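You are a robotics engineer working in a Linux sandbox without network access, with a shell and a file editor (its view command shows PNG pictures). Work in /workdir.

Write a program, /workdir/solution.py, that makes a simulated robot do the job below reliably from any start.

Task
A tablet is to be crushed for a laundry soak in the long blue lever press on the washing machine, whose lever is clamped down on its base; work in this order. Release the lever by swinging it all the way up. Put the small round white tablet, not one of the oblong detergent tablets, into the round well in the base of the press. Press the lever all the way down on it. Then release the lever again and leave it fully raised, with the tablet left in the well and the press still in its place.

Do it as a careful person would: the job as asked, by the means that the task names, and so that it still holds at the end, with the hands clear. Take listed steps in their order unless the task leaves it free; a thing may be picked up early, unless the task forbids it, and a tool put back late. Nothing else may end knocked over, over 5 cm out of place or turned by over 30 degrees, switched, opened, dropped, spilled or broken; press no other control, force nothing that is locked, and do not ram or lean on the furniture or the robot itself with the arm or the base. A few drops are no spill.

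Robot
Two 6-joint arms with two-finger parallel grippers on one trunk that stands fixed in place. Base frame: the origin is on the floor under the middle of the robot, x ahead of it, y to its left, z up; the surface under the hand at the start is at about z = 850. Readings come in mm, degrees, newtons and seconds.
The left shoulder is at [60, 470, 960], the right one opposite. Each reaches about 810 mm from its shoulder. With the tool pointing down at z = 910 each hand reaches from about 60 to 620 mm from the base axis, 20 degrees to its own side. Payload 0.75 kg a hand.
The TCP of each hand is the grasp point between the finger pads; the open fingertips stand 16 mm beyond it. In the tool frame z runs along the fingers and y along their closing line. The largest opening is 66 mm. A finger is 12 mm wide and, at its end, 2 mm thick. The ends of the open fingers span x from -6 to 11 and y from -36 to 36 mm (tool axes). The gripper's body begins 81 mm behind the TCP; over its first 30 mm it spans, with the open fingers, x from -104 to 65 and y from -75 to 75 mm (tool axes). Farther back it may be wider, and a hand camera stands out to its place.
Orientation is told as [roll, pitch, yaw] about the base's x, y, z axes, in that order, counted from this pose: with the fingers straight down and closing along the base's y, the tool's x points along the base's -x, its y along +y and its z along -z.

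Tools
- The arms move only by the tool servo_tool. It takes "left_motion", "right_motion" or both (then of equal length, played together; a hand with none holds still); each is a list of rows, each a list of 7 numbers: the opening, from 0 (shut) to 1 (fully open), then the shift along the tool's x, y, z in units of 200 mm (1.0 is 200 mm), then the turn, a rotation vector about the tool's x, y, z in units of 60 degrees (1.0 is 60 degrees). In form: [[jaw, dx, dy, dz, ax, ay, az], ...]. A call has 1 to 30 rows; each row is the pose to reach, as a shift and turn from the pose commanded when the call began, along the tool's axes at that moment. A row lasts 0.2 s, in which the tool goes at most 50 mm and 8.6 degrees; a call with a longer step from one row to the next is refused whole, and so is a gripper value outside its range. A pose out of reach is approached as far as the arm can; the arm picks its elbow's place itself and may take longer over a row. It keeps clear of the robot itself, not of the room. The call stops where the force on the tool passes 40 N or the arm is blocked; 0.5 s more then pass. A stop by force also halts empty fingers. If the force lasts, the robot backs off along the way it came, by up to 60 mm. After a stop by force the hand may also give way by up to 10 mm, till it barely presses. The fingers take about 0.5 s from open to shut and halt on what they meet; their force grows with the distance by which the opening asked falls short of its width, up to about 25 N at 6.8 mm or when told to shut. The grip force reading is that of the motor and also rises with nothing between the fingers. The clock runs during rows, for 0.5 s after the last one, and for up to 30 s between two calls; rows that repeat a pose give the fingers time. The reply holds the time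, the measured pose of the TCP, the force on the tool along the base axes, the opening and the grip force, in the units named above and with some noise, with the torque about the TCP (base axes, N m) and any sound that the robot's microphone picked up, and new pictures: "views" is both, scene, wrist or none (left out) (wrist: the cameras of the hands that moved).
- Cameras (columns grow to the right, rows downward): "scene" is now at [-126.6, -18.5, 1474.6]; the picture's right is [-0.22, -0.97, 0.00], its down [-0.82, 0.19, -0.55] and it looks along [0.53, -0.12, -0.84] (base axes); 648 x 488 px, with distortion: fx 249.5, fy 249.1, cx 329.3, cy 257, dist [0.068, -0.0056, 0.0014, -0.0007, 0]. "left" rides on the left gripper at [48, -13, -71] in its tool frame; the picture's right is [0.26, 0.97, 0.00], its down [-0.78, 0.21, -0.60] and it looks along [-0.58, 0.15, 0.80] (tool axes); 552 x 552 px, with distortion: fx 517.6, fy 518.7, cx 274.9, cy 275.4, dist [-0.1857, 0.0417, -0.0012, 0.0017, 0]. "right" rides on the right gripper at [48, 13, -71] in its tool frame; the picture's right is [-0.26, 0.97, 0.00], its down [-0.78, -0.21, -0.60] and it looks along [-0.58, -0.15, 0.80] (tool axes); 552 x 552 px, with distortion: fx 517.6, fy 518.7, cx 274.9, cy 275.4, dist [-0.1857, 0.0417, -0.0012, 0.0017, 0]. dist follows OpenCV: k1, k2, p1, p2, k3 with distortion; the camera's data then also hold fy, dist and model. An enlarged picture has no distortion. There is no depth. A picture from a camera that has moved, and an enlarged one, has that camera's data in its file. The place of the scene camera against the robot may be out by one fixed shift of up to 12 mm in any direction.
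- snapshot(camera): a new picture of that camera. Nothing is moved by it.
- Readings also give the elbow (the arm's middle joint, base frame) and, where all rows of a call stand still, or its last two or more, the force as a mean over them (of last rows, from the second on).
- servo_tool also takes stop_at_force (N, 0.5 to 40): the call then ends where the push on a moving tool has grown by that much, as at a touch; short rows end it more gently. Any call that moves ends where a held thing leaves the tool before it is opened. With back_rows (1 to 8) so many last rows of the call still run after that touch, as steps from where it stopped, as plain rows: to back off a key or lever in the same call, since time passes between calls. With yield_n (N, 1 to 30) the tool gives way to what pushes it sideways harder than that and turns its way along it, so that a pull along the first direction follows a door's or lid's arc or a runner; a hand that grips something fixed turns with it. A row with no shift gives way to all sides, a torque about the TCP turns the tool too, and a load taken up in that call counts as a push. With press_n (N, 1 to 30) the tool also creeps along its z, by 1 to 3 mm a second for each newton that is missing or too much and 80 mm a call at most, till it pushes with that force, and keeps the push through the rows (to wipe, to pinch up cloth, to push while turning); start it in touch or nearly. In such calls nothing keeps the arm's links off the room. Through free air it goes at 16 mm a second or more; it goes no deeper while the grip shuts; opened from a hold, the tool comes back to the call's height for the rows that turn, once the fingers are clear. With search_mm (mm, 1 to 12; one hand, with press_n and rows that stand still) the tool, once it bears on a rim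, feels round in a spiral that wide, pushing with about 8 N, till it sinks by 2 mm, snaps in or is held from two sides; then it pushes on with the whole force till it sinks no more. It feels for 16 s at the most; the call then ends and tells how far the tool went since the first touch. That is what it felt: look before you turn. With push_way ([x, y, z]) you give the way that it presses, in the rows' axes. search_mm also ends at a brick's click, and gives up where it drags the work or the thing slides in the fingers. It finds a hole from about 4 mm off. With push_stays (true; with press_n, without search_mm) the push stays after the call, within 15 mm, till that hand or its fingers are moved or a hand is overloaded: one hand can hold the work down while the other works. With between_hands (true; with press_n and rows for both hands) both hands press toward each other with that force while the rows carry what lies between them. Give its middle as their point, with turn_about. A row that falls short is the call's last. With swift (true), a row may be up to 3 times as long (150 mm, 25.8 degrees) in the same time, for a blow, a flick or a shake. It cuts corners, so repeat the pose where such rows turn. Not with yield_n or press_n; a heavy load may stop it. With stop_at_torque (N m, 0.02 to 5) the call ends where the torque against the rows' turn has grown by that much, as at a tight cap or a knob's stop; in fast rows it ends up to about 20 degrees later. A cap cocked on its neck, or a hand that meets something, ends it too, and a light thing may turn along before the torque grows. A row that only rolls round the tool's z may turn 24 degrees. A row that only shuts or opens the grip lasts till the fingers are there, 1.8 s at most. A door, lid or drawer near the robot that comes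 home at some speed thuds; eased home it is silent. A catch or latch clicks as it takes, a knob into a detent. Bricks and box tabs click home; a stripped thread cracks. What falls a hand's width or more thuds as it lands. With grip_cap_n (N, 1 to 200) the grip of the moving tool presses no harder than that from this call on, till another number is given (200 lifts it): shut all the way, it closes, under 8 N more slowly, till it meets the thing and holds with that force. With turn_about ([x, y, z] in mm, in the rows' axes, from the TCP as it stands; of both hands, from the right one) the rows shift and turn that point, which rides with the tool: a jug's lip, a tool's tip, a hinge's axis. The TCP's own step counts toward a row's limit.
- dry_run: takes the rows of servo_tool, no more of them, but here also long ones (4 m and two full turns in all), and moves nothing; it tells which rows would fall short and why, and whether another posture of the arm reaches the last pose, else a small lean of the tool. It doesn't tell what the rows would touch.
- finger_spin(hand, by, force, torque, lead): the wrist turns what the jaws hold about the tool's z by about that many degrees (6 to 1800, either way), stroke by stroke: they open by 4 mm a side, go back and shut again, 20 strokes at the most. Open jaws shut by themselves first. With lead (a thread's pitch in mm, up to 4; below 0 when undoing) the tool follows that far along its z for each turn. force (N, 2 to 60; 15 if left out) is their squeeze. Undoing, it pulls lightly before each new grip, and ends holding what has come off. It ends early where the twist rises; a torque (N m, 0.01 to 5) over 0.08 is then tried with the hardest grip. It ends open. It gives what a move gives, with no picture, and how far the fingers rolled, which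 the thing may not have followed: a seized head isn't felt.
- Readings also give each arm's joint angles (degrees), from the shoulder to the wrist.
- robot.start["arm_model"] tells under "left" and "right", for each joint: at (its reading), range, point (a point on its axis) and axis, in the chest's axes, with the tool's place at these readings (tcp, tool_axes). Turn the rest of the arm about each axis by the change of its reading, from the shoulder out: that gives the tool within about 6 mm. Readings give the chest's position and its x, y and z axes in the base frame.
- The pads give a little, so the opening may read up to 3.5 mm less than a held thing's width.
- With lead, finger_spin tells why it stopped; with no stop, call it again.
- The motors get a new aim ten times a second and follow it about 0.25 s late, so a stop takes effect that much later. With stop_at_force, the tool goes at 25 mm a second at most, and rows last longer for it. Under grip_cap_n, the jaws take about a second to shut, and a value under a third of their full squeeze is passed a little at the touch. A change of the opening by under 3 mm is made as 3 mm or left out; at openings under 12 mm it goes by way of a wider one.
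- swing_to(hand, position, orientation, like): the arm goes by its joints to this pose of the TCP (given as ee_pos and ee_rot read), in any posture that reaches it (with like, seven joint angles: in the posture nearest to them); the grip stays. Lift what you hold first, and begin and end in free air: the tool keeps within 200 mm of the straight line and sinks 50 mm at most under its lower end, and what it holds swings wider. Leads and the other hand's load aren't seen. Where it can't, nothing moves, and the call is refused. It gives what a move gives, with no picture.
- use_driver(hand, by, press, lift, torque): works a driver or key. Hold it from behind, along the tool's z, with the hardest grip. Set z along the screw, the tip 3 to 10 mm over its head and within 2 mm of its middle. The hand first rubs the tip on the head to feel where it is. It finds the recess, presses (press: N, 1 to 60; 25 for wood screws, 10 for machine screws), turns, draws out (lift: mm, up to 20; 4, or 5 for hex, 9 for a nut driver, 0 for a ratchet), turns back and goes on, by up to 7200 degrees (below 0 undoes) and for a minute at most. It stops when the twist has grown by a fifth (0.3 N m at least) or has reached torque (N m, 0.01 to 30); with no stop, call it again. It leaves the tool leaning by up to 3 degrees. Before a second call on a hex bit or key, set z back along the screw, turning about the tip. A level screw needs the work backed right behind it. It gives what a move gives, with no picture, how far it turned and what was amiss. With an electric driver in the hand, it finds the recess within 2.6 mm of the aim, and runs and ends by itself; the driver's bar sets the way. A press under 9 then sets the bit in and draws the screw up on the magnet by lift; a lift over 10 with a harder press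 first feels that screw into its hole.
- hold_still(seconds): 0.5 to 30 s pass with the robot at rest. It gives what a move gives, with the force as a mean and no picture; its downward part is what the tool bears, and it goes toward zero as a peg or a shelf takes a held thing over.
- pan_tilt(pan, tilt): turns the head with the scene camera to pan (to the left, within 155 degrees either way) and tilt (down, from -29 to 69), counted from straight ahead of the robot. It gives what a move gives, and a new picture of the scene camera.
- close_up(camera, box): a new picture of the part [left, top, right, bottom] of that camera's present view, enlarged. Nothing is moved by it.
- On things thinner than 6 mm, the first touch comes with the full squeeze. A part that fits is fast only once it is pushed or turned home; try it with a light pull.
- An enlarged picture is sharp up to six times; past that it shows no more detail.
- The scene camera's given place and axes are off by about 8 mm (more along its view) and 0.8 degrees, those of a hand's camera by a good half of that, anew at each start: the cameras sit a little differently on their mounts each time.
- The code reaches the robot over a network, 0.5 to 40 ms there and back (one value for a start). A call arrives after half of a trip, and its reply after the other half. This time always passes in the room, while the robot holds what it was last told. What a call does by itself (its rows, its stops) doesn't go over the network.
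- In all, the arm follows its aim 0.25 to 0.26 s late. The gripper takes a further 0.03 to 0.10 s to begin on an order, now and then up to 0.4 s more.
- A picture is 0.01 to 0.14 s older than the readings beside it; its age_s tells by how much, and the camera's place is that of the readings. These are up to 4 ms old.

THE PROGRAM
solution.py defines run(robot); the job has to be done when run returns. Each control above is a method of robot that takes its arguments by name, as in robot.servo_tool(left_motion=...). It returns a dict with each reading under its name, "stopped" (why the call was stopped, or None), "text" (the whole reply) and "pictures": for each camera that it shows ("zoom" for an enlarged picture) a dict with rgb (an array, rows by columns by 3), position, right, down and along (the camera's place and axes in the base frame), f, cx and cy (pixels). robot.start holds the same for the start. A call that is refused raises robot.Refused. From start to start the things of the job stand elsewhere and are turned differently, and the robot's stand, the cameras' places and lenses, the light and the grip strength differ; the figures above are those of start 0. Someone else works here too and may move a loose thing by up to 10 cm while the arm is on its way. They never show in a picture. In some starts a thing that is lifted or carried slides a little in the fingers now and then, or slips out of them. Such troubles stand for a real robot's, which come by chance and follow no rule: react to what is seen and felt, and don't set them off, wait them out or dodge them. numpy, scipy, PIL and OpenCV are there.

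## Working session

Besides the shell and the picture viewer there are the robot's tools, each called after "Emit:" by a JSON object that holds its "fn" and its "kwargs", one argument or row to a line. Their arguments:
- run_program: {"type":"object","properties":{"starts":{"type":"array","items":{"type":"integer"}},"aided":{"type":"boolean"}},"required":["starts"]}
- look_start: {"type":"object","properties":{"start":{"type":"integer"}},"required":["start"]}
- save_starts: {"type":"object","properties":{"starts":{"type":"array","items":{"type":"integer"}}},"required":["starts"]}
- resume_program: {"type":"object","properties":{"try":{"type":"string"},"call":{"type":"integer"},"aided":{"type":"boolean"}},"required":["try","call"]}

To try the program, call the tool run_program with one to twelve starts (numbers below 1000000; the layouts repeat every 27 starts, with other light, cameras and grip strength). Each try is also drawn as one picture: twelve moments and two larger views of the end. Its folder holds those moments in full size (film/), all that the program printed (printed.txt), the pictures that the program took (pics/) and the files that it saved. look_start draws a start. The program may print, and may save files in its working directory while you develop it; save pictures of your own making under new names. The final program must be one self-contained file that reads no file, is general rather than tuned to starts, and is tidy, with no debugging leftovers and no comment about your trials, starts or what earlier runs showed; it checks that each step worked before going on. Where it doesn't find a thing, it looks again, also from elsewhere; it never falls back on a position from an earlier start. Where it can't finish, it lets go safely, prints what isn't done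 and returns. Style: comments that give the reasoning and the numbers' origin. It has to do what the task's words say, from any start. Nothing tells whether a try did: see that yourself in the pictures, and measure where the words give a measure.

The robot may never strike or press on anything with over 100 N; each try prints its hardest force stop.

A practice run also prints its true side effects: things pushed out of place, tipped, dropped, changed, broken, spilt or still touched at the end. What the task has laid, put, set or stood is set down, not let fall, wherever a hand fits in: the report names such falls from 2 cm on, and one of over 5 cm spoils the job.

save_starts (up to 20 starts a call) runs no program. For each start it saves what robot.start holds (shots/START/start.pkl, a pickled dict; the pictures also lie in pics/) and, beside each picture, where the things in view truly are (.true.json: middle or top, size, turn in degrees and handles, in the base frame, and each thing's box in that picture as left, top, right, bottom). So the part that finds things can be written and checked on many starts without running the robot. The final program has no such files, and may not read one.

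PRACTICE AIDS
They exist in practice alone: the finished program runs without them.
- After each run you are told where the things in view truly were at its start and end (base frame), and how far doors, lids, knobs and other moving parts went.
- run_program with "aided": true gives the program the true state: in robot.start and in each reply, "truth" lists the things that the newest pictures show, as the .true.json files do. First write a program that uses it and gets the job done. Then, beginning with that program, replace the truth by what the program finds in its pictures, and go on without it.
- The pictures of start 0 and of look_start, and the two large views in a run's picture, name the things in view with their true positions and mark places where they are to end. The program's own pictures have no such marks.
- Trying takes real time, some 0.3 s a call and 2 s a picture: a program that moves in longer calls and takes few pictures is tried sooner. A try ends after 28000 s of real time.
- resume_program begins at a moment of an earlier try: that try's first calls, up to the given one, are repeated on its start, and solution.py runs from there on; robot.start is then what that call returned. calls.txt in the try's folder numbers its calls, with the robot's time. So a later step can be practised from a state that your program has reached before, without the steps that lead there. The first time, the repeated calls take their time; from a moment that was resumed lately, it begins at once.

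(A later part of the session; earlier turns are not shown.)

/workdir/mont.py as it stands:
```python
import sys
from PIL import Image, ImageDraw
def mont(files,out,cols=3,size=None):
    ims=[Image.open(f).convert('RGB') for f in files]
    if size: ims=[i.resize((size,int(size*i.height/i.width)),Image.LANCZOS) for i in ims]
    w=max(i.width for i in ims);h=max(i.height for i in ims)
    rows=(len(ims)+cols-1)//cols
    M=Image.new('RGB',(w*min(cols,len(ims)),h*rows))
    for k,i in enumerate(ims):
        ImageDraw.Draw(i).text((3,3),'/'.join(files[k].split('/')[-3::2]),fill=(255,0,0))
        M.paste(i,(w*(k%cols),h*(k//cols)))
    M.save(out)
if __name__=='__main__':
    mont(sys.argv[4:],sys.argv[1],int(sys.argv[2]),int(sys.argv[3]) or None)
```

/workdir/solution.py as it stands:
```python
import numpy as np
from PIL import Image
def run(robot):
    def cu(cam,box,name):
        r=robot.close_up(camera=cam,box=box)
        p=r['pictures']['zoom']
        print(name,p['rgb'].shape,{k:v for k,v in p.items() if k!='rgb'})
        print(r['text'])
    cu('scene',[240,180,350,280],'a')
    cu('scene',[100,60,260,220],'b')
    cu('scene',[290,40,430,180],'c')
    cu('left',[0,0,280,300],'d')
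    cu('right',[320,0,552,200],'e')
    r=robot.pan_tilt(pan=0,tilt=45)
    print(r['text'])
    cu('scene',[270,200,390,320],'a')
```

View /tmp/m.png

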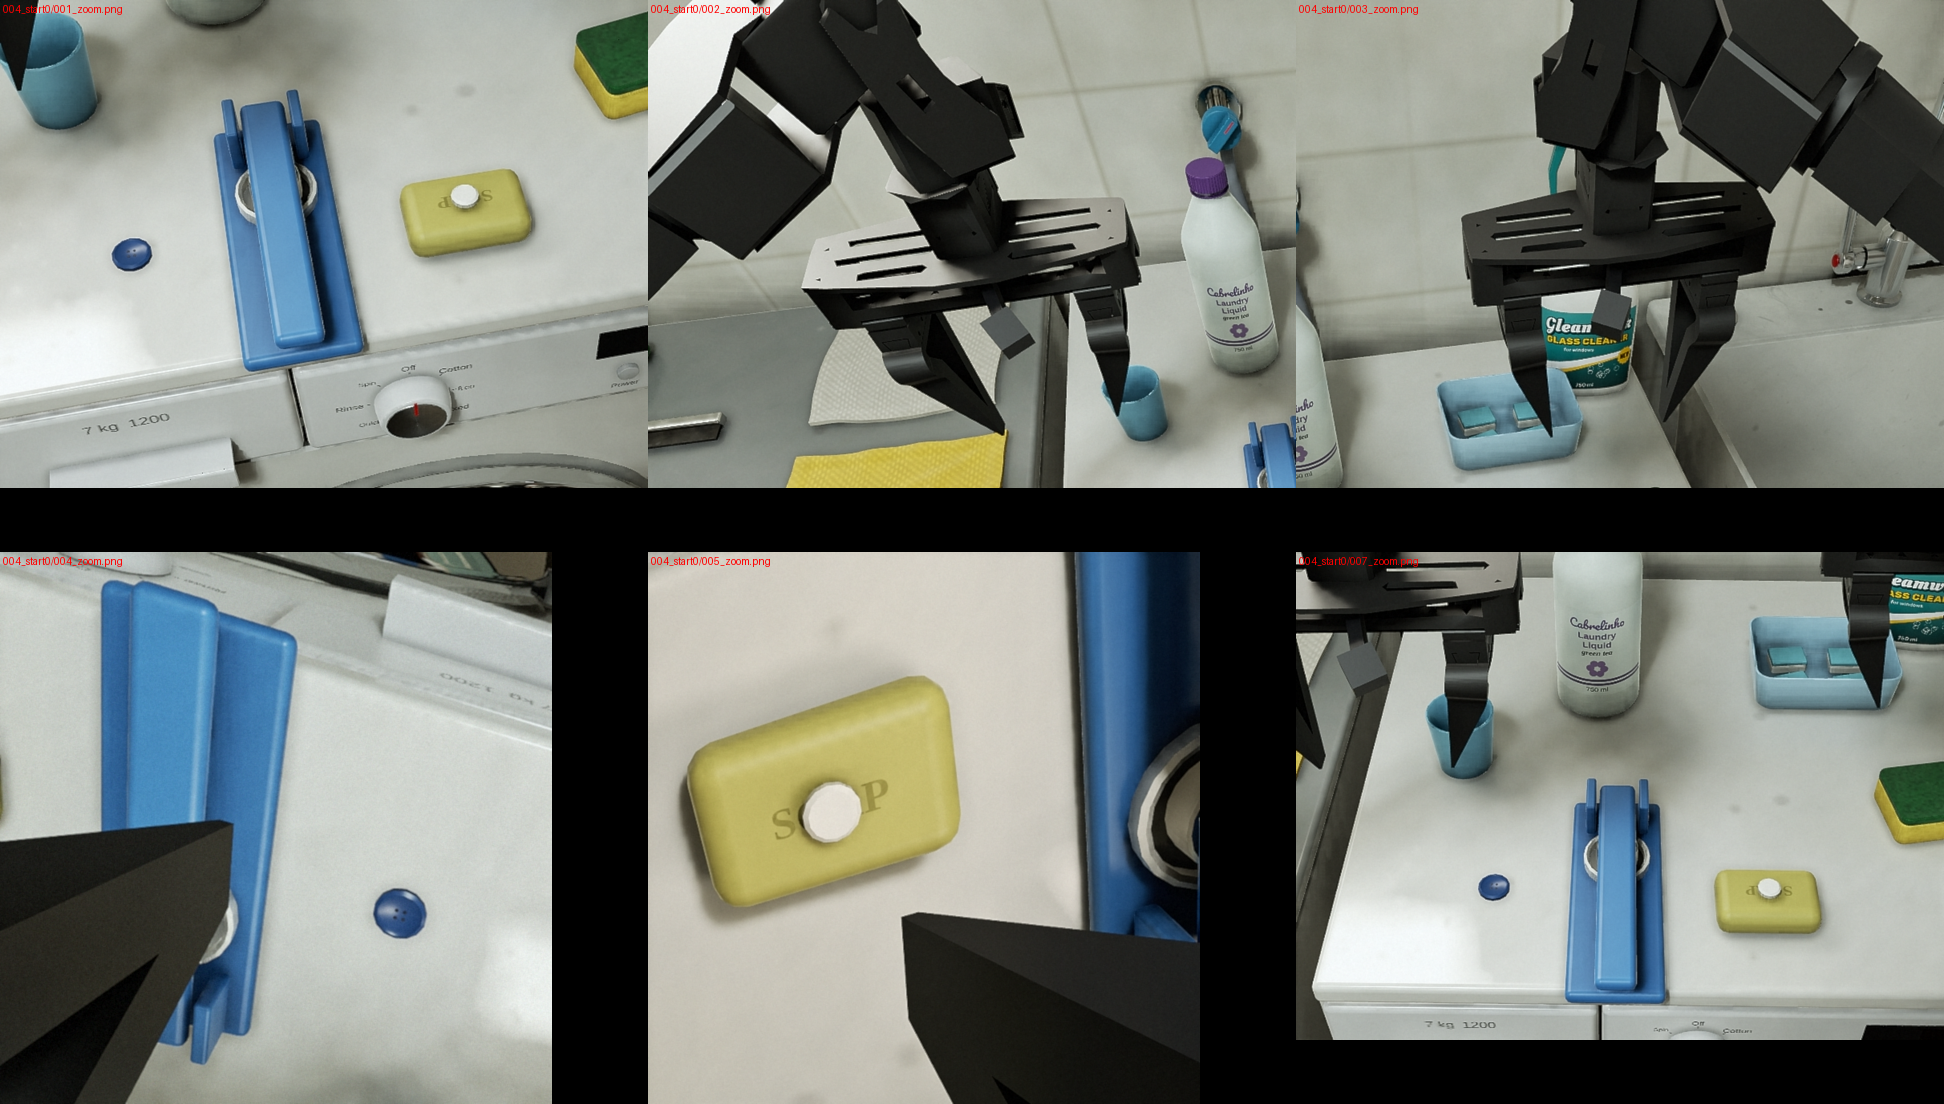

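```bash
mkdir -p /workdir/dev; cd /workdir/dev; cat > base.py <<'E'
import numpy as np, cv2, pickle
from scipy.spatial.transform import Rotation as Rot
R0=np.diag([-1.,1,-1])
def rpy2R(r): return Rot.from_euler('xyz',r,degrees=True).as_matrix()@R0
def R2rpy(R): return Rot.from_matrix(R@R0).as_euler('xyz',degrees=True)
def rv(R): return np.degrees(Rot.from_matrix(R).as_rotvec())
def Rv(v): return Rot.from_rotvec(np.radians(v)).as_matrix()
def toolR(tilt,az,flip=True):
    """fingers tilted from vertical by tilt toward azimuth az; flip: camera on the upper side"""
    R=Rv([0,0,az])@Rv([0,-tilt,0])@R0
    return R@Rv([0,0,180]) if flip else R
LOG=[]
class Arm:
    def __init__(s,robot,side,r=None):
        s.robot=robot;s.side=side;s.r=r or robot.start;s.jaw=s.r[side+'_gripper_width']/66
        s.jaw=min(1,max(0,s.jaw));s.sync()
    def sync(s): s.p,s.R=s.pos.copy(),s.rot.copy()
    @property
    def pos(s): return np.array(s.r[s.side+'_ee_pos'],float)
    @property
    def rot(s): return rpy2R(s.r[s.side+'_ee_rot'])
    @property
    def force(s): return np.array(s.r[s.side+'_wrist_force'],float)
    @property
    def width(s): return s.r[s.side+'_gripper_width']
    def rep(s,tag=''):
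        r=s.r;d=s.side
        print(f"{tag} t={r['time']} cmd={np.round(s.p,1)} pos-cmd={np.round(s.pos-s.p,1)} rot-cmd={np.round(rv(s.rot@s.R.T),1)} F={r[d+'_wrist_force']} T={r[d+'_wrist_torque']} w={s.width} g={r[d+'_gripper_force']} q={r[d+'_joint angles']} stop={r['stopped']}")
    def rows(s,poses):
        return [[float(j),*map(float,s.R.T@(p-s.p)/200),*map(float,rv(s.R.T@R)/60)] for p,R,j in poses]
    def play(s,poses,**kw):
        for i in range(0,len(poses),30):
            ch=poses[i:i+30]
            s.r=s.robot.servo_tool(**{s.side+'_motion':s.rows(ch)},**kw)
            s.jaw=ch[-1][2]
            if s.r['stopped']:
                print('STOP',s.r['text'][:600]); s.sync(); return False
            s.p,s.R=np.array(ch[-1][0],float),ch[-1][1]
        return True
    def line(s,p,R=None,jaw=None,step=25,ang=7,frm=None):
        p0,Ra=frm or (s.p,s.R)
        p=np.array(p,float);R=Ra if R is None else R;jaw=s.jaw if jaw is None else jaw
        w=rv(Ra.T@R)
        n=int(max(1,np.ceil(np.linalg.norm(p-p0)/step),np.ceil(np.linalg.norm(w)/ang)))
        return [(p0+(p-p0)*k/n,Ra@Rv(w*k/n),jaw) for k in range(1,n+1)]
    def go(s,p,R=None,jaw=None,step=25,ang=7,hold=1,**kw):
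        L=s.line(p,R,jaw,step,ang)
        return s.play(L+[L[-1]]*hold,**kw)
    def swing(s,p,R,like=None):
        kw={} if like is None else dict(like=[float(v) for v in like])
        s.r=s.robot.swing_to(hand=s.side,position=[float(v) for v in p],orientation=[float(v) for v in R2rpy(R)],**kw)
        s.p,s.R=np.array(p,float),R
        if s.r['stopped']: print('STOP',s.r['text'][:600]); s.sync()
def proj(pic,P):
    P=np.atleast_2d(P)-pic['position']
    x=P@pic['right']/(P@pic['along']);y=P@pic['down']/(P@pic['along'])
    if 'dist' in pic:
        k1,k2,p1,p2,k3=pic['dist'];r2=x*x+y*y;k=1+k1*r2+k2*r2**2+k3*r2**3
        x,y=x*k+2*p1*x*y+p2*(r2+2*x*x),y*k+p1*(r2+2*y*y)+2*p2*x*y
    return np.c_[pic['f']*x+pic['cx'],pic.get('fy',pic['f'])*y+pic['cy']]
def truth(r,name,key='centre'):
    T=r['truth'];T=T['things'] if isinstance(T,dict) else T
    for t in T:
        if t['name']==name and key in t: return t[key]
def zoom_at(robot,scene,P,half):
    u,v=proj(scene,P)[0]
    return robot.close_up(camera='scene',box=[int(u-half*1.33),int(v-half),int(u+half*1.33),int(v+half)])
E
cat > e1.py <<'E'
def run(robot):
    print(type(robot.start['truth']))
    R=Arm(robot,'right');L=Arm(robot,'left')
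    sc=robot.pan_tilt(pan=0,tilt=45)['pictures']['scene']
    L.go([250,300,1150]);L.rep()
    R.go([300,-120,1120],toolR(0,90,False));R.rep()
    zoom_at(robot,sc,R.pos+[0,0,90],90)
    R.go([300,-60,1080],toolR(0,170,False));R.rep()
    zoom_at(robot,sc,R.pos+[0,0,90],90)
    R.go([330,-30,1080],toolR(45,0));R.rep()
    zoom_at(robot,sc,R.pos+[-60,0,60],90)
    r=robot.snapshot(camera='right')
    R.go([330,-30,1080],toolR(70,70));R.rep()
    zoom_at(robot,sc,R.pos+[-30,-60,40],90)
    R.go([330,-30,1080],toolR(80,80)@Rv([0,0,90]),jaw=0);R.rep()
    zoom_at(robot,sc,R.pos+[-10,-70,0],70)
    r=robot.snapshot(camera='right')
    print(r['text'])
    print(robot.dry_run(right_motion=R.rows([(np.array([600,50,900.]),toolR(0,0),1)]))['text'])
E
cat > mk.sh <<'E'
#!/bin/bash
cd /workdir/dev; cat "$@" > ../solution.py
E
chmod +x mk.sh; ./mk.sh base.py e1.py
```

```text
(no output)
```

Emit:
{"fn": "run_program", "kwargs": {
  "starts": [0],
  "aided": true
}}

```text
start 0: the program ran to its end; ended at 16 s after 15 calls; force stops 0; side effects: none; picture: runs/005_start0/film.png
truly, at the start (base frame, mm): crusher lever middle [396.0, 0.0, 885.0], turned to 0.0 degrees (shut -100.0, open 0.0); tablet middle [389.0, -120.0, 879.0], turned 90.0 degrees; pill crusher top [429.0, 0.0, 863.0], turned -90.0 degrees; gall soap bar middle [389.0, -120.0, 863.0], turned 90.0 degrees; button middle [409.0, 100.0, 852.0], turned 90.0 degrees; pill crusher middle [399.0, 0.0, 872.0], turned -90.0 degrees; sponge middle [500.0, -280.0, 866.0]; washing machine program dial middle [299.0, -65.0, 776.0], turned to -0.0 degrees (shut 0.0, open 315.0); washing machine power button middle [307.0, -220.0, 760.0], slid to -0.0 (shut 0.0, open 2.0); washing machine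 soap drawer middle [390.0, 116.0, 770.0], slid to 0.0 (shut 0.0, open 200.0); bottle cap middle [659.0, 20.0, 1063.0], turned -90.0 degrees; dosing cup middle [559.0, 140.0, 880.0], turned 90.0 degrees; washing machine start button middle [307.0, -325.0, 760.0], slid to -0.0 (shut 0.0, open 2.0); tumble dryer start button middle [287.0, 305.0, 760.0], slid to -0.0 (shut 0.0, open 2.0)
truly, at the end (base frame, mm): crusher lever middle [396.0, 0.0, 885.0], turned to 0.0 degrees (shut -100.0, open 0.0); tablet middle [389.0, -120.0, 879.0], turned 90.0 degrees; pill crusher top [429.0, 0.0, 863.0], turned -90.0 degrees; pill crusher middle [399.0, 0.0, 872.0], turned -90.0 degrees; gall soap bar middle [389.0, -120.0, 863.0], turned 90.0 degrees; button middle [409.0, 100.0, 852.0], turned 90.0 degrees; washing machine program dial middle [299.0, -65.0, 776.0], turned to -0.0 degrees (shut 0.0, open 315.0); washing machine soap drawer middle [390.0, 116.0, 770.0], slid to 0.0 (shut 0.0, open 200.0); bottle cap middle [659.0, 20.0, 1063.0], turned -90.0 degrees; dosing cup middle [559.0, 140.0, 880.0], turned 90.0 degrees; laundry liquid bottle middle [659.0, 20.0, 959.0], turned -90.0 degrees; washing machine power button middle [307.0, -220.0, 760.0], slid to -0.0 (shut 0.0, open 2.0); sponge middle [500.0, -280.0, 866.0]; cleaning cloth middle [468.0, 402.0, 853.0], its own corners [[579.0, 288.0, 854.0], [584.0, 505.0, 853.0], [364.0, 512.0, 854.0], [359.0, 294.0, 853.0]], 100% lying open; tumble dryer start button middle [287.0, 305.0, 760.0], slid to -0.0 (shut 0.0, open 2.0); tumble dryer power button middle [287.0, 410.0, 760.0], slid to -0.0 (shut 0.0, open 2.0)
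truly, parts that move: crusher lever turns from -100 (shut) to 0 (open) degrees: 0 at the start, 0 to 0 on the way, 0 at the end; washing machine program dial turns from 0 (shut) to 315 (open) degrees: -0 at the start, -0 to -0 on the way, -0 at the end; washing machine power button slides from 0 (shut) to 2 (open) mm: -0 at the start, -0 to -0 on the way, -0 at the end; washing machine soap drawer slides from 0 (shut) to 200 (open) mm: 0 at the start, 0 to 0 on the way, 0 at the end; washing machine start button slides from 0 (shut) to 2 (open) mm: -0 at the start, -0 to -0 on the way, -0 at the end; tumble dryer start button slides from 0 (shut) to 2 (open) mm: -0 at the start, -0 to -0 on the way, -0 at the end; tumble dryer power button slides from 0 (shut) to 2 (open) mm: -0 at the start, -0 to -0 on the way, -0 at the end
<class 'list'>
 t=3.6 cmd=[ 250.  300. 1150.] pos-cmd=[ 1.3 -1.3 -1.7] rot-cmd=[-0.1  0.5  0.1] F=[9.3, -9.6, 11.2] T=[0.23, 0.1, 0.05] w=66.0 g=0.1 q=[41.8, -16.5, 0.0, 90.4, 0.1, 107.1, 41.7] stop=None
 t=6.9 cmd=[ 300. -120. 1120.] pos-cmd=[-1.1 -3.4  4.5] rot-cmd=[ 0.3 -0.5 -0.4] F=[-3.7, -6.4, -1.5] T=[-0.25, 0.22, -0.01] w=66.0 g=0.0 q=[55.5, 14.5, 0.0, 58.4, -0.3, 106.7, -34.2] stop=None
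 t=10.1 cmd=[ 300.  -60. 1080.] pos-cmd=[ 0.  -2.4  3.5] rot-cmd=[ 0.1 -0.2 -0.3] F=[-11.4, -20.4, -11.7] T=[0.21, 0.0, 0.03] w=66.0 g=0.1 q=[59.6, 25.4, 0.0, 49.5, -0.2, 104.9, -110.2] stop=None
 t=12.2 cmd=[ 330.  -30. 1080.] pos-cmd=[  1.1   2.9 -13.8] rot-cmd=[-1.7  0.5  0. ] F=[7.0, 22.3, 4.1] T=[-0.2, 0.22, -0.22] w=66.0 g=0.0 q=[73.6, 21.7, 0.0, 69.8, -43.8, 78.7, -102.0] stop=None
 t=15.1 cmd=[ 330.  -30. 1080.] pos-cmd=[ -1.3   3.9 -11.2] rot-cmd=[ -4.    3.9 -12.3] F=[7.1, 15.9, 0.4] T=[-0.36, 0.09, -0.03] w=66.0 g=0.1 q=[59.0, -0.3, 0.0, 111.1, -7.2, 4.5, -170.7] stop=None
 t=16.1 cmd=[ 330.  -30. 1080.] pos-cmd=[ -3.1   4.8 -11.4] rot-cmd=[-38.5 -67.6   7.1] F=[6.6, 12.2, -2.7] T=[-0.11, -0.04, 0.01] w=0.0 g=17.5 q=[58.9, -0.4, 0.0, 111.2, 3.3, 4.4, -174.5] stop=None
taken
right hand would fall short: row 1 (row 1: the arm is stretched; short by 142.0 mm and 34.0 degrees; no clear posture reaches the last pose from here)
```

```bash
cd /workdir; python3 mont.py /tmp/m.png 3 520 runs/005_start0/pics/*zoom.png runs/005_start0/pics/0[01][1-9]_right.png
```

```text
(no output)
```

View /tmp/m.png

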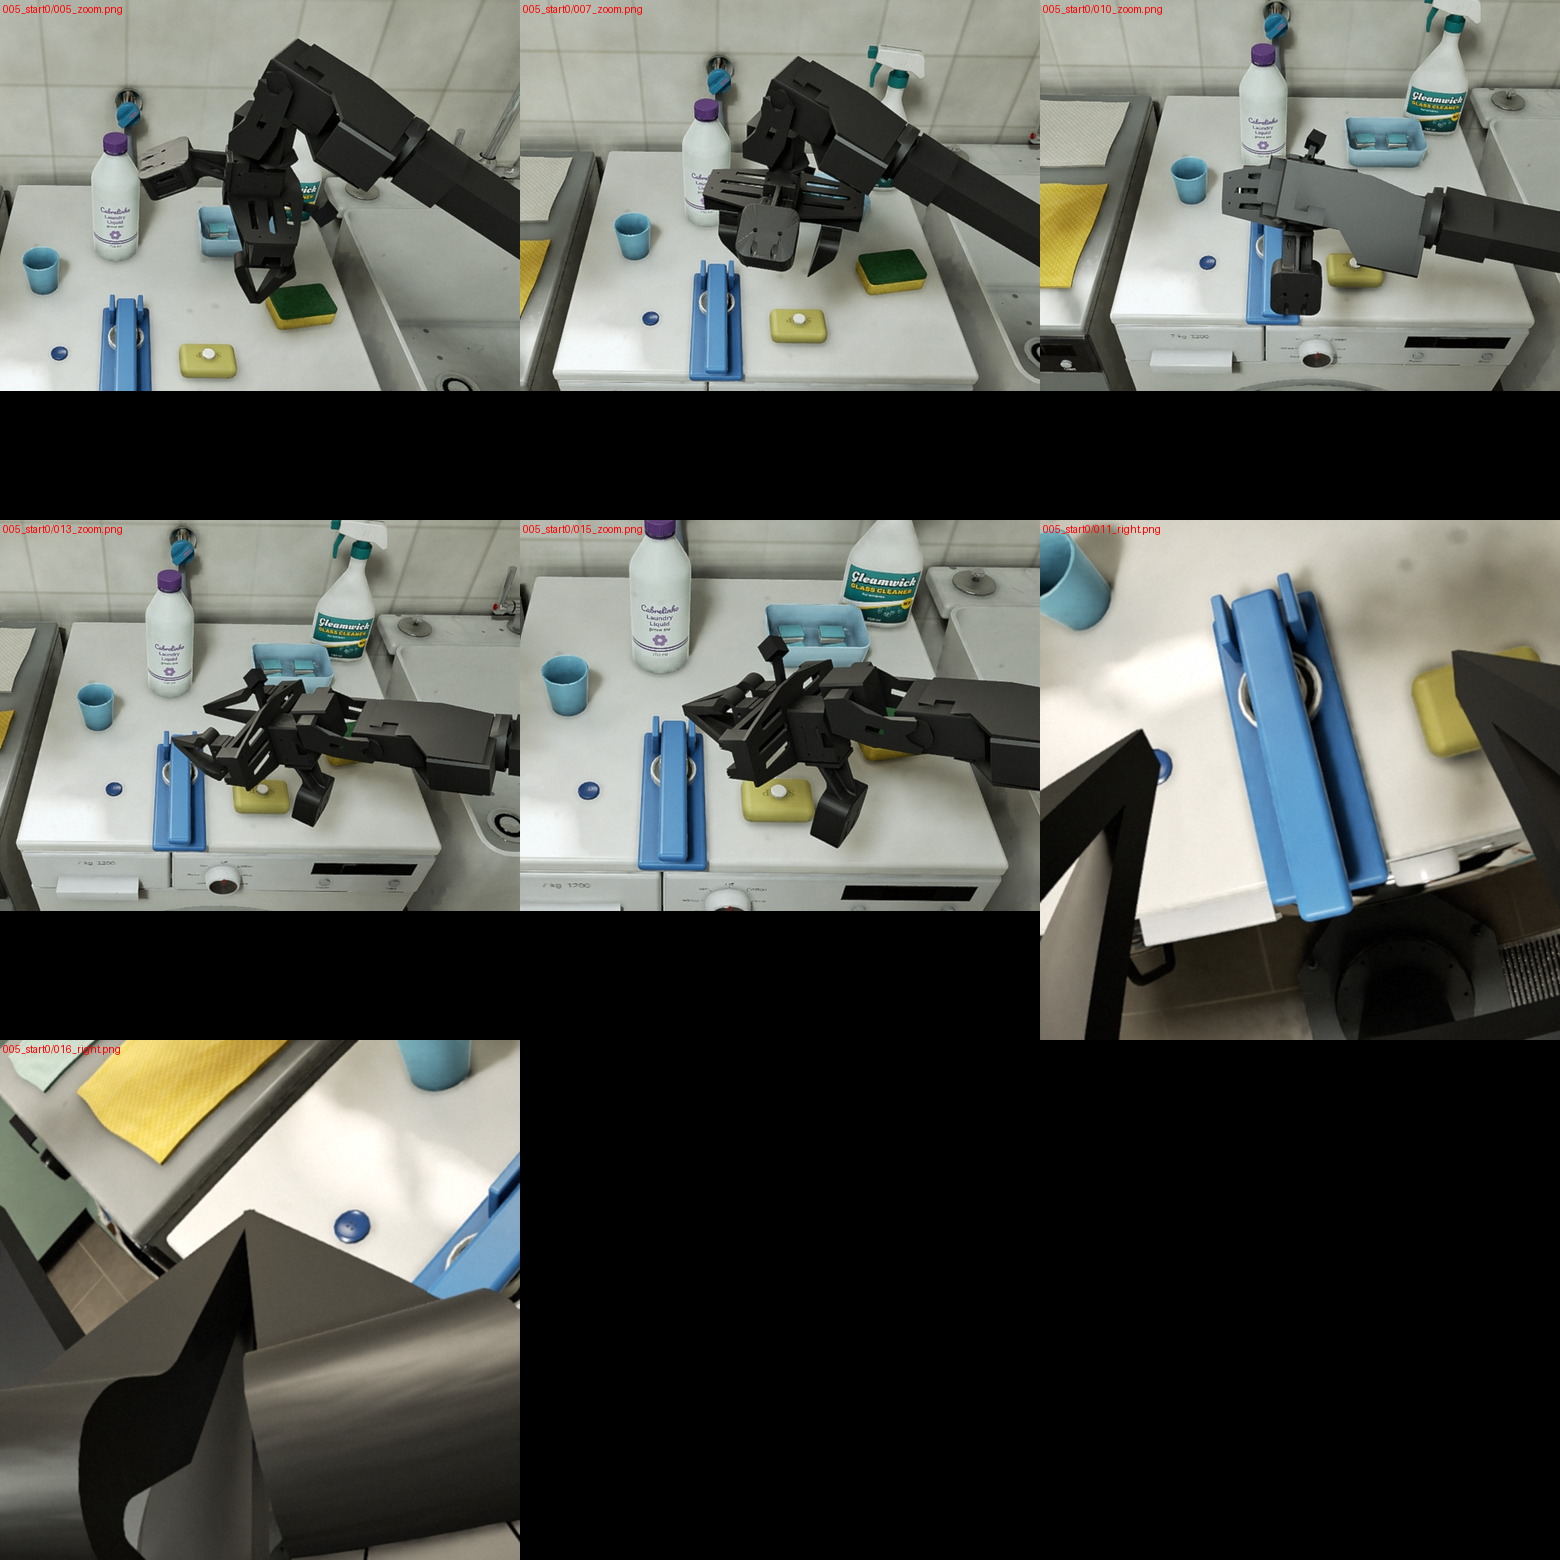

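```bash
cd /workdir/dev; cat > kin.py <<'E'
from scipy.optimize import least_squares
class Kin:
    def __init__(s,start,side):
        m=start['arm_model'][side];s.J=[0,1,3,4,5,6]
        s.at=np.array(m['at'])[s.J];s.rng=np.array(m['range'])[s.J]
        C=np.array(start['chest axes']).T;c=np.array(start['chest position'])
        s.pt=np.array(m['point'])[s.J]@C.T+c;s.ax=np.array(m['axis'])[s.J]@C.T
        s.tcp=C@m['tcp']+c;U,_,V=np.linalg.svd(C@np.array(m['tool_axes']).T);s.R=U@V
    def fk(s,q):
        p,R=s.tcp,s.R
        for i in range(5,-1,-1):
            Q=Rv(s.ax[i]*(q[i]-s.at[i]));p=s.pt[i]+Q@(p-s.pt[i]);R=Q@R
        return p,R
    def ik(s,p,R,q0):
        def f(q):
            a,B=s.fk(q);return np.r_[a-p,3*rv(B@R.T)]
        o=least_squares(f,np.clip(q0,s.rng[:,0]+.1,s.rng[:,1]-.1),bounds=s.rng.T,max_nfev=40)
        return o.x,np.linalg.norm(o.fun)
E
cat > e2.py <<'E'
def run(robot):
    R=Arm(robot,'right');L=Arm(robot,'left')
    sc=robot.pan_tilt(pan=0,tilt=45)['pictures']['scene']
    D=[]
    def shot(A,tag):
        A.rep(tag)
        r=robot.snapshot(camera=A.side)
        D.append(dict(tag=tag,side=A.side,r=A.r,pic=r['pictures'][A.side],cmd=(A.p,A.R)))
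    L.go([250,300,1150]);L.rep()
    R.go([330,-200,1100],toolR(0,60,False))
    R.go([380,-170,960],toolR(30,85,False));shot(R,'side')
    R.go([380,-130,930],toolR(40,90,False));shot(R,'side2')
    R.go([330,-200,1100],toolR(0,100,False))
    R.go([330,-100,1100],toolR(0,200,False))
    R.go([400,-30,1020],toolR(30,45));shot(R,'a')
    R.go([400,-30,960],toolR(30,45));shot(R,'b')
    R.go([390,-120,950],toolR(30,45));shot(R,'c')
    R.go([380,0,1000],toolR(30,0));shot(R,'d')
    R.go([340,0,950],toolR(30,0));shot(R,'e')
    R.go([400,0,1000],toolR(45,0));shot(R,'f')
    R.go([400,0,1000],toolR(45,0),jaw=.5);shot(R,'f2')
    R.go([400,0,1000],toolR(45,0),jaw=.27);shot(R,'f3')
    R.go([400,0,1000],toolR(45,0),jaw=0);shot(R,'f4')
    R.go([380,0,1060],toolR(20,0),jaw=1);shot(R,'g')
    pickle.dump(D,open('D.pkl','wb'))
E
./mk.sh base.py e2.py
```

```text
(no output)
```

Emit:
{"fn": "run_program", "kwargs": {
  "starts": [0]
}}

```text
start 0: the program ran to its end; ended at 31 s after 29 calls; force stops 0; side effects: none; picture: runs/006_start0/film.png
truly, at the start (base frame, mm): crusher lever middle [396.0, 0.0, 885.0], turned to 0.0 degrees (shut -100.0, open 0.0); tablet middle [389.0, -120.0, 879.0], turned 90.0 degrees; pill crusher top [429.0, 0.0, 863.0], turned -90.0 degrees; gall soap bar middle [389.0, -120.0, 863.0], turned 90.0 degrees; button middle [409.0, 100.0, 852.0], turned 90.0 degrees; pill crusher middle [399.0, 0.0, 872.0], turned -90.0 degrees; sponge middle [500.0, -280.0, 866.0]; washing machine program dial middle [299.0, -65.0, 776.0], turned to -0.0 degrees (shut 0.0, open 315.0); washing machine power button middle [307.0, -220.0, 760.0], slid to -0.0 (shut 0.0, open 2.0); washing machine soap drawer middle [390.0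, 116.0, 770.0], slid to 0.0 (shut 0.0, open 200.0); bottle cap middle [659.0, 20.0, 1063.0], turned -90.0 degrees; dosing cup middle [559.0, 140.0, 880.0], turned 90.0 degrees; washing machine start button middle [307.0, -325.0, 760.0], slid to -0.0 (shut 0.0, open 2.0); tumble dryer start button middle [287.0, 305.0, 760.0], slid to -0.0 (shut 0.0, open 2.0)
truly, at the end (base frame, mm): crusher lever middle [396.0, 0.0, 885.0], turned to 0.0 degrees (shut -100.0, open 0.0); tablet middle [389.0, -120.0, 879.0], turned 90.0 degrees; pill crusher top [429.0, 0.0, 863.0], turned -90.0 degrees; pill crusher middle [399.0, 0.0, 872.0], turned -90.0 degrees; gall soap bar middle [389.0, -120.0, 863.0], turned 90.0 degrees; button middle [409.0, 100.0, 852.0], turned 90.0 degrees; bottle cap middle [659.0, 20.0, 1063.0], turned -90.0 degrees; dosing cup middle [559.0, 140.0, 880.0], turned 90.0 degrees; washing machine program dial middle [299.0, -65.0, 776.0], turned to -0.0 degrees (shut 0.0, open 315.0); laundry liquid bottle middle [659.0, 20.0, 959.0], turned -90.0 degrees; washing machine soap drawer middle [390.0, 116.0, 770.0], slid to 0.0 (shut 0.0, open 200.0); sponge middle [500.0, -280.0, 866.0]; cleaning cloth middle [468.0, 402.0, 853.0], its own corners [[579.0, 288.0, 854.0], [584.0, 505.0, 853.0], [364.0, 512.0, 854.0], [359.0, 294.0, 853.0]], 100% lying open; tumble dryer start button middle [287.0, 305.0, 760.0], slid to -0.0 (shut 0.0, open 2.0); tumble dryer power button middle [287.0, 410.0, 760.0], slid to -0.0 (shut 0.0, open 2.0); tablet tub middle [679.0, -200.0, 872.0], turned 90.0 degrees
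truly, parts that move: crusher lever turns from -100 (shut) to 0 (open) degrees: 0 at the start, 0 to 0 on the way, 0 at the end; washing machine program dial turns from 0 (shut) to 315 (open) degrees: -0 at the start, -0 to -0 on the way, -0 at the end; washing machine power button slides from 0 (shut) to 2 (open) mm: -0 at the start, -0 to -0 on the way, -0 at the end; washing machine soap drawer slides from 0 (shut) to 200 (open) mm: 0 at the start, 0 to 0 on the way, 0 at the end; washing machine start button slides from 0 (shut) to 2 (open) mm: -0 at the start, -0 to -0 on the way, -0 at the end; tumble dryer start button slides from 0 (shut) to 2 (open) mm: -0 at the start, -0 to -0 on the way, -0 at the end; tumble dryer power button slides from 0 (shut) to 2 (open) mm: -0 at the start, -0 to -0 on the way, -0 at the end
-1.8 -1.5] rot-cmd=[-0.1  0.5  0.1] F=[9.3, -9.6, 11.1] T=[0.21, 0.08, 0.05] w=66.0 g=0.1 q=[41.8, -16.4, 0.0, 90.3, 0.2, 107.1, 41.8] stop=None
side t=8.2 cmd=[ 380. -170.  960.] pos-cmd=[0.4 1.  8.5] rot-cmd=[ 0.5 -0.6  0.2] F=[1.2, 1.0, 5.6] T=[-0.17, 0.19, 0.13] w=66.0 g=0.1 q=[32.8, 6.0, 0.0, 105.7, 30.1, 52.2, -67.9] stop=None
side2 t=9.3 cmd=[ 380. -130.  930.] pos-cmd=[ 3.  -0.8  8.8] rot-cmd=[ 0.6 -0.7 -0.1] F=[1.9, -0.3, 5.6] T=[-0.13, 0.17, 0.24] w=66.0 g=0.1 q=[33.1, 12.5, 0.0, 107.4, 48.6, 46.0, -87.6] stop=None
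a t=17.4 cmd=[ 400.  -30. 1020.] pos-cmd=[ -1.4   1.5 -13.9] rot-cmd=[-1.2  1.1 -0.1] F=[11.5, 18.0, 1.9] T=[-0.18, 0.29, -0.05] w=66.0 g=0.0 q=[54.1, 21.3, 0.0, 75.6, -5.4, 55.1, -168.8] stop=None
b t=18.7 cmd=[400. -30. 960.] pos-cmd=[-0.9  1.6  8.9] rot-cmd=[ 0.6 -0.4  0.2] F=[0.5, 1.7, 6.7] T=[-0.2, 0.27, -0.04] w=66.0 g=0.0 q=[54.1, 21.5, 0.0, 83.3, -6.3, 44.9, -167.8] stop=None
c t=20.3 cmd=[ 390. -120.  950.] pos-cmd=[-0.6  3.2 -9.7] rot-cmd=[-1.   0.7 -0.3] F=[11.5, 13.6, -0.6] T=[-0.19, 0.21, -0.07] w=66.0 g=0.0 q=[47.7, 11.0, 0.0, 104.3, -2.8, 36.0, -175.2] stop=None
d t=22.5 cmd=[ 380.    0. 1000.] pos-cmd=[ 1.1 -1.2  2.4] rot-cmd=[ 0.3  0.1 -0. ] F=[-9.7, -22.4, -5.6] T=[0.29, 0.01, 0.19] w=66.0 g=0.1 q=[64.6, 34.1, 0.0, 55.7, -27.3, 77.6, -112.3] stop=None
e t=23.8 cmd=[340.   0. 950.] pos-cmd=[  1.2  -0.5 -17.7] rot-cmd=[-1.8  0.8 -0.1] F=[8.6, 24.4, -0.2] T=[-0.24, 0.18, -0.15] w=66.0 g=0.0 q=[68.9, 34.1, 0.0, 69.2, -29.8, 69.8, -102.8] stop=None
f t=25.4 cmd=[ 400.    0. 1000.] pos-cmd=[ -3.2  -0.9 -14.5] rot-cmd=[-1.8  0.9 -0.1] F=[-2.2, -3.1, -4.5] T=[-0.23, 0.19, -0.25] w=66.0 g=0.0 q=[67.3, 34.0, 0.0, 65.0, -44.2, 69.1, -101.4] stop=None
f2 t=26.6 cmd=[ 400.    0. 1000.] pos-cmd=[ -2.3  -0.3 -12.5] rot-cmd=[-1.5  0.8  0. ] F=[-2.9, -4.6, -5.8] T=[0.13, 0.04, 0.03] w=33.0 g=0.0 q=[67.3, 33.9, 0.0, 64.7, -44.2, 69.1, -101.4] stop=None
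f3 t=27.7 cmd=[ 400.    0. 1000.] pos-cmd=[ -2.1   0.1 -12. ] rot-cmd=[-1.4  0.7 -0. ] F=[5.2, 11.3, 0.1] T=[-0.18, 0.18, -0.21] w=18.0 g=0.0 q=[67.3, 33.9, 0.0, 64.7, -44.3, 69.0, -101.3] stop=None
f4 t=28.9 cmd=[ 400.    0. 1000.] pos-cmd=[ -1.9   0.3 -11.3] rot-cmd=[-1.4  0.5 -0. ] F=[0.2, -1.0, -4.6] T=[0.21, 0.1, 0.14] w=0.0 g=19.9 q=[67.3, 33.9, 0.0, 64.7, -44.4, 69.0, -101.3] stop=None
g t=30.5 cmd=[ 380.    0. 1060.] pos-cmd=[-1.8 -0.5  0.9] rot-cmd=[-0.3 -0.3 -0. ] F=[-7.3, -15.0, -3.8] T=[0.19, -0.23, 0.01] w=66.0 g=0.1 q=[62.1, 47.6, 0.0, 16.8, -18.7, 105.2, -124.6] stop=None
```

```bash
cd /workdir; ls runs/006_start0 runs/006_start0/pics | tr '\n' ' '; python3 mont.py /tmp/m.png 4 480 $(ls runs/006_start0/pics/*_right.png | tail -n 12)
```

```text
runs/006_start0: D.pkl calls.txt film film.png pics printed.txt solution.py  runs/006_start0/pics: 000_left.json 000_left.png 000_right.json 000_right.png 000_scene.json 000_scene.png 001_scene.json 001_scene.png 006_right.json 006_right.png 008_right.json 008_right.png 013_right.json 013_right.png 015_right.json 015_right.png 017_right.json 017_right.png 020_right.json 020_right.png 022_right.json 022_right.png 024_right.json 024_right.png 026_right.json 026_right.png 029_right.json 029_right.png 031_right.json 031_right.png 033_right.json 033_right.png 
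```

View /tmp/m.png

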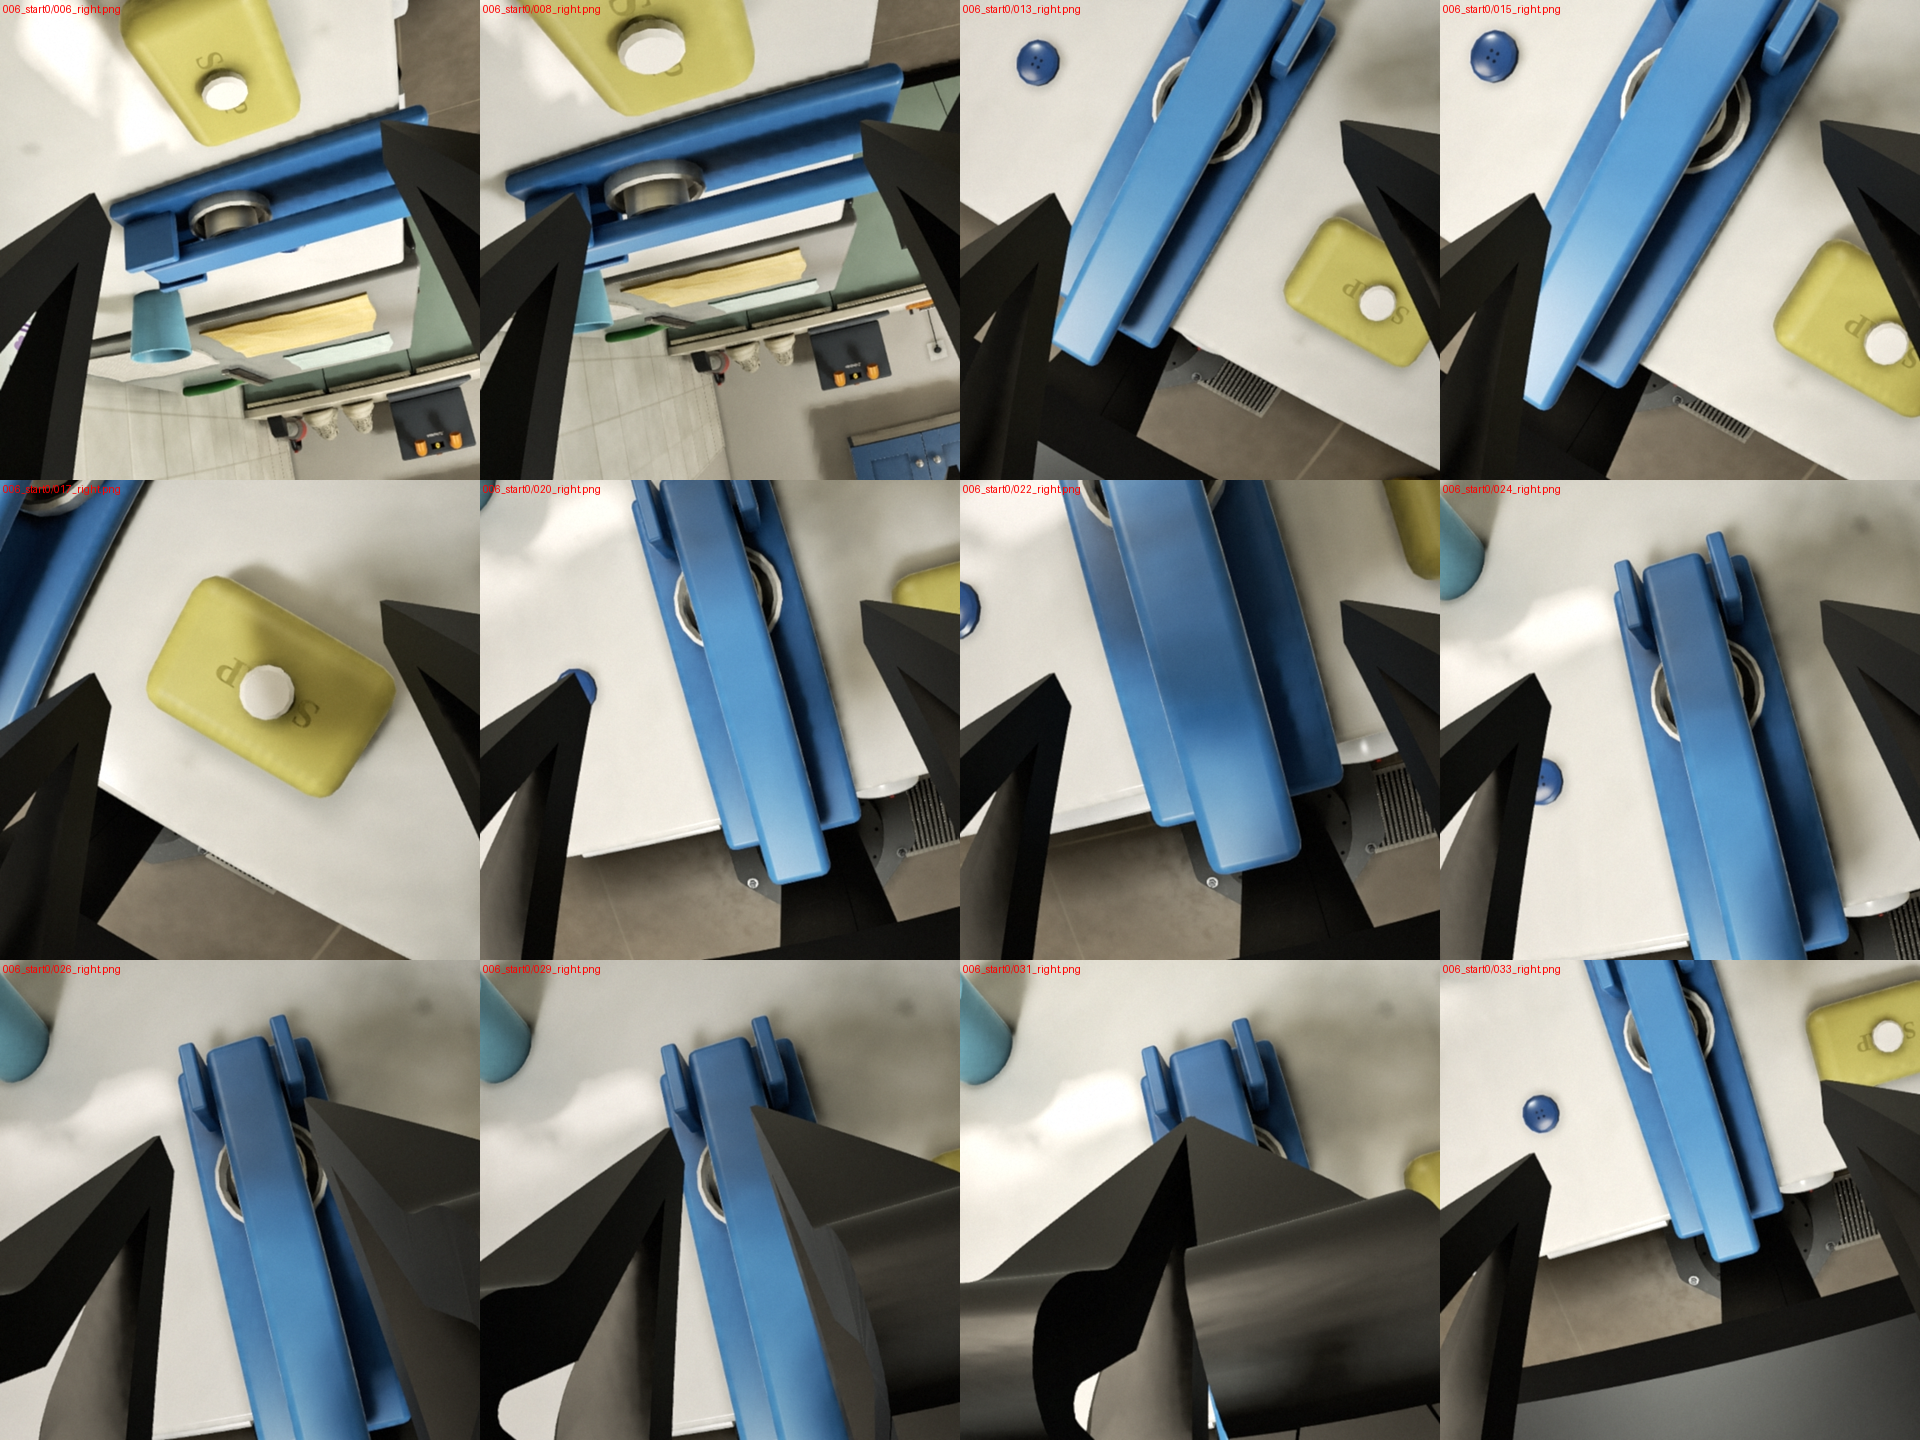

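```bash
cd /workdir; python3 - <<'E'
import pickle,json,numpy as np
from PIL import Image,ImageDraw
M=Image.new('RGB',(7*270,4*230))
for s in range(27):
    st=pickle.load(open(f'shots/{s}/start.pkl','rb'))
    t=[t for t in json.load(open(f'shots/{s}/pics/000_scene.true.json'))['things'] if t['name']=='pill crusher' and 'box' in t][0]['box']
    cx,cy=(t[0]+t[2])//2+10,(t[1]+t[3])//2-20
    im=Image.fromarray(st['pictures']['scene']['rgb']).crop((cx-90,cy-76,cx+90,cy+76)).resize((270,228),Image.LANCZOS)
    ImageDraw.Draw(im).text((2,2),str(s),fill=(255,0,0))
    M.paste(im,(s%7*270,s//7*230))
M.save('/tmp/m.png')
E
```

```text
(no output)
```

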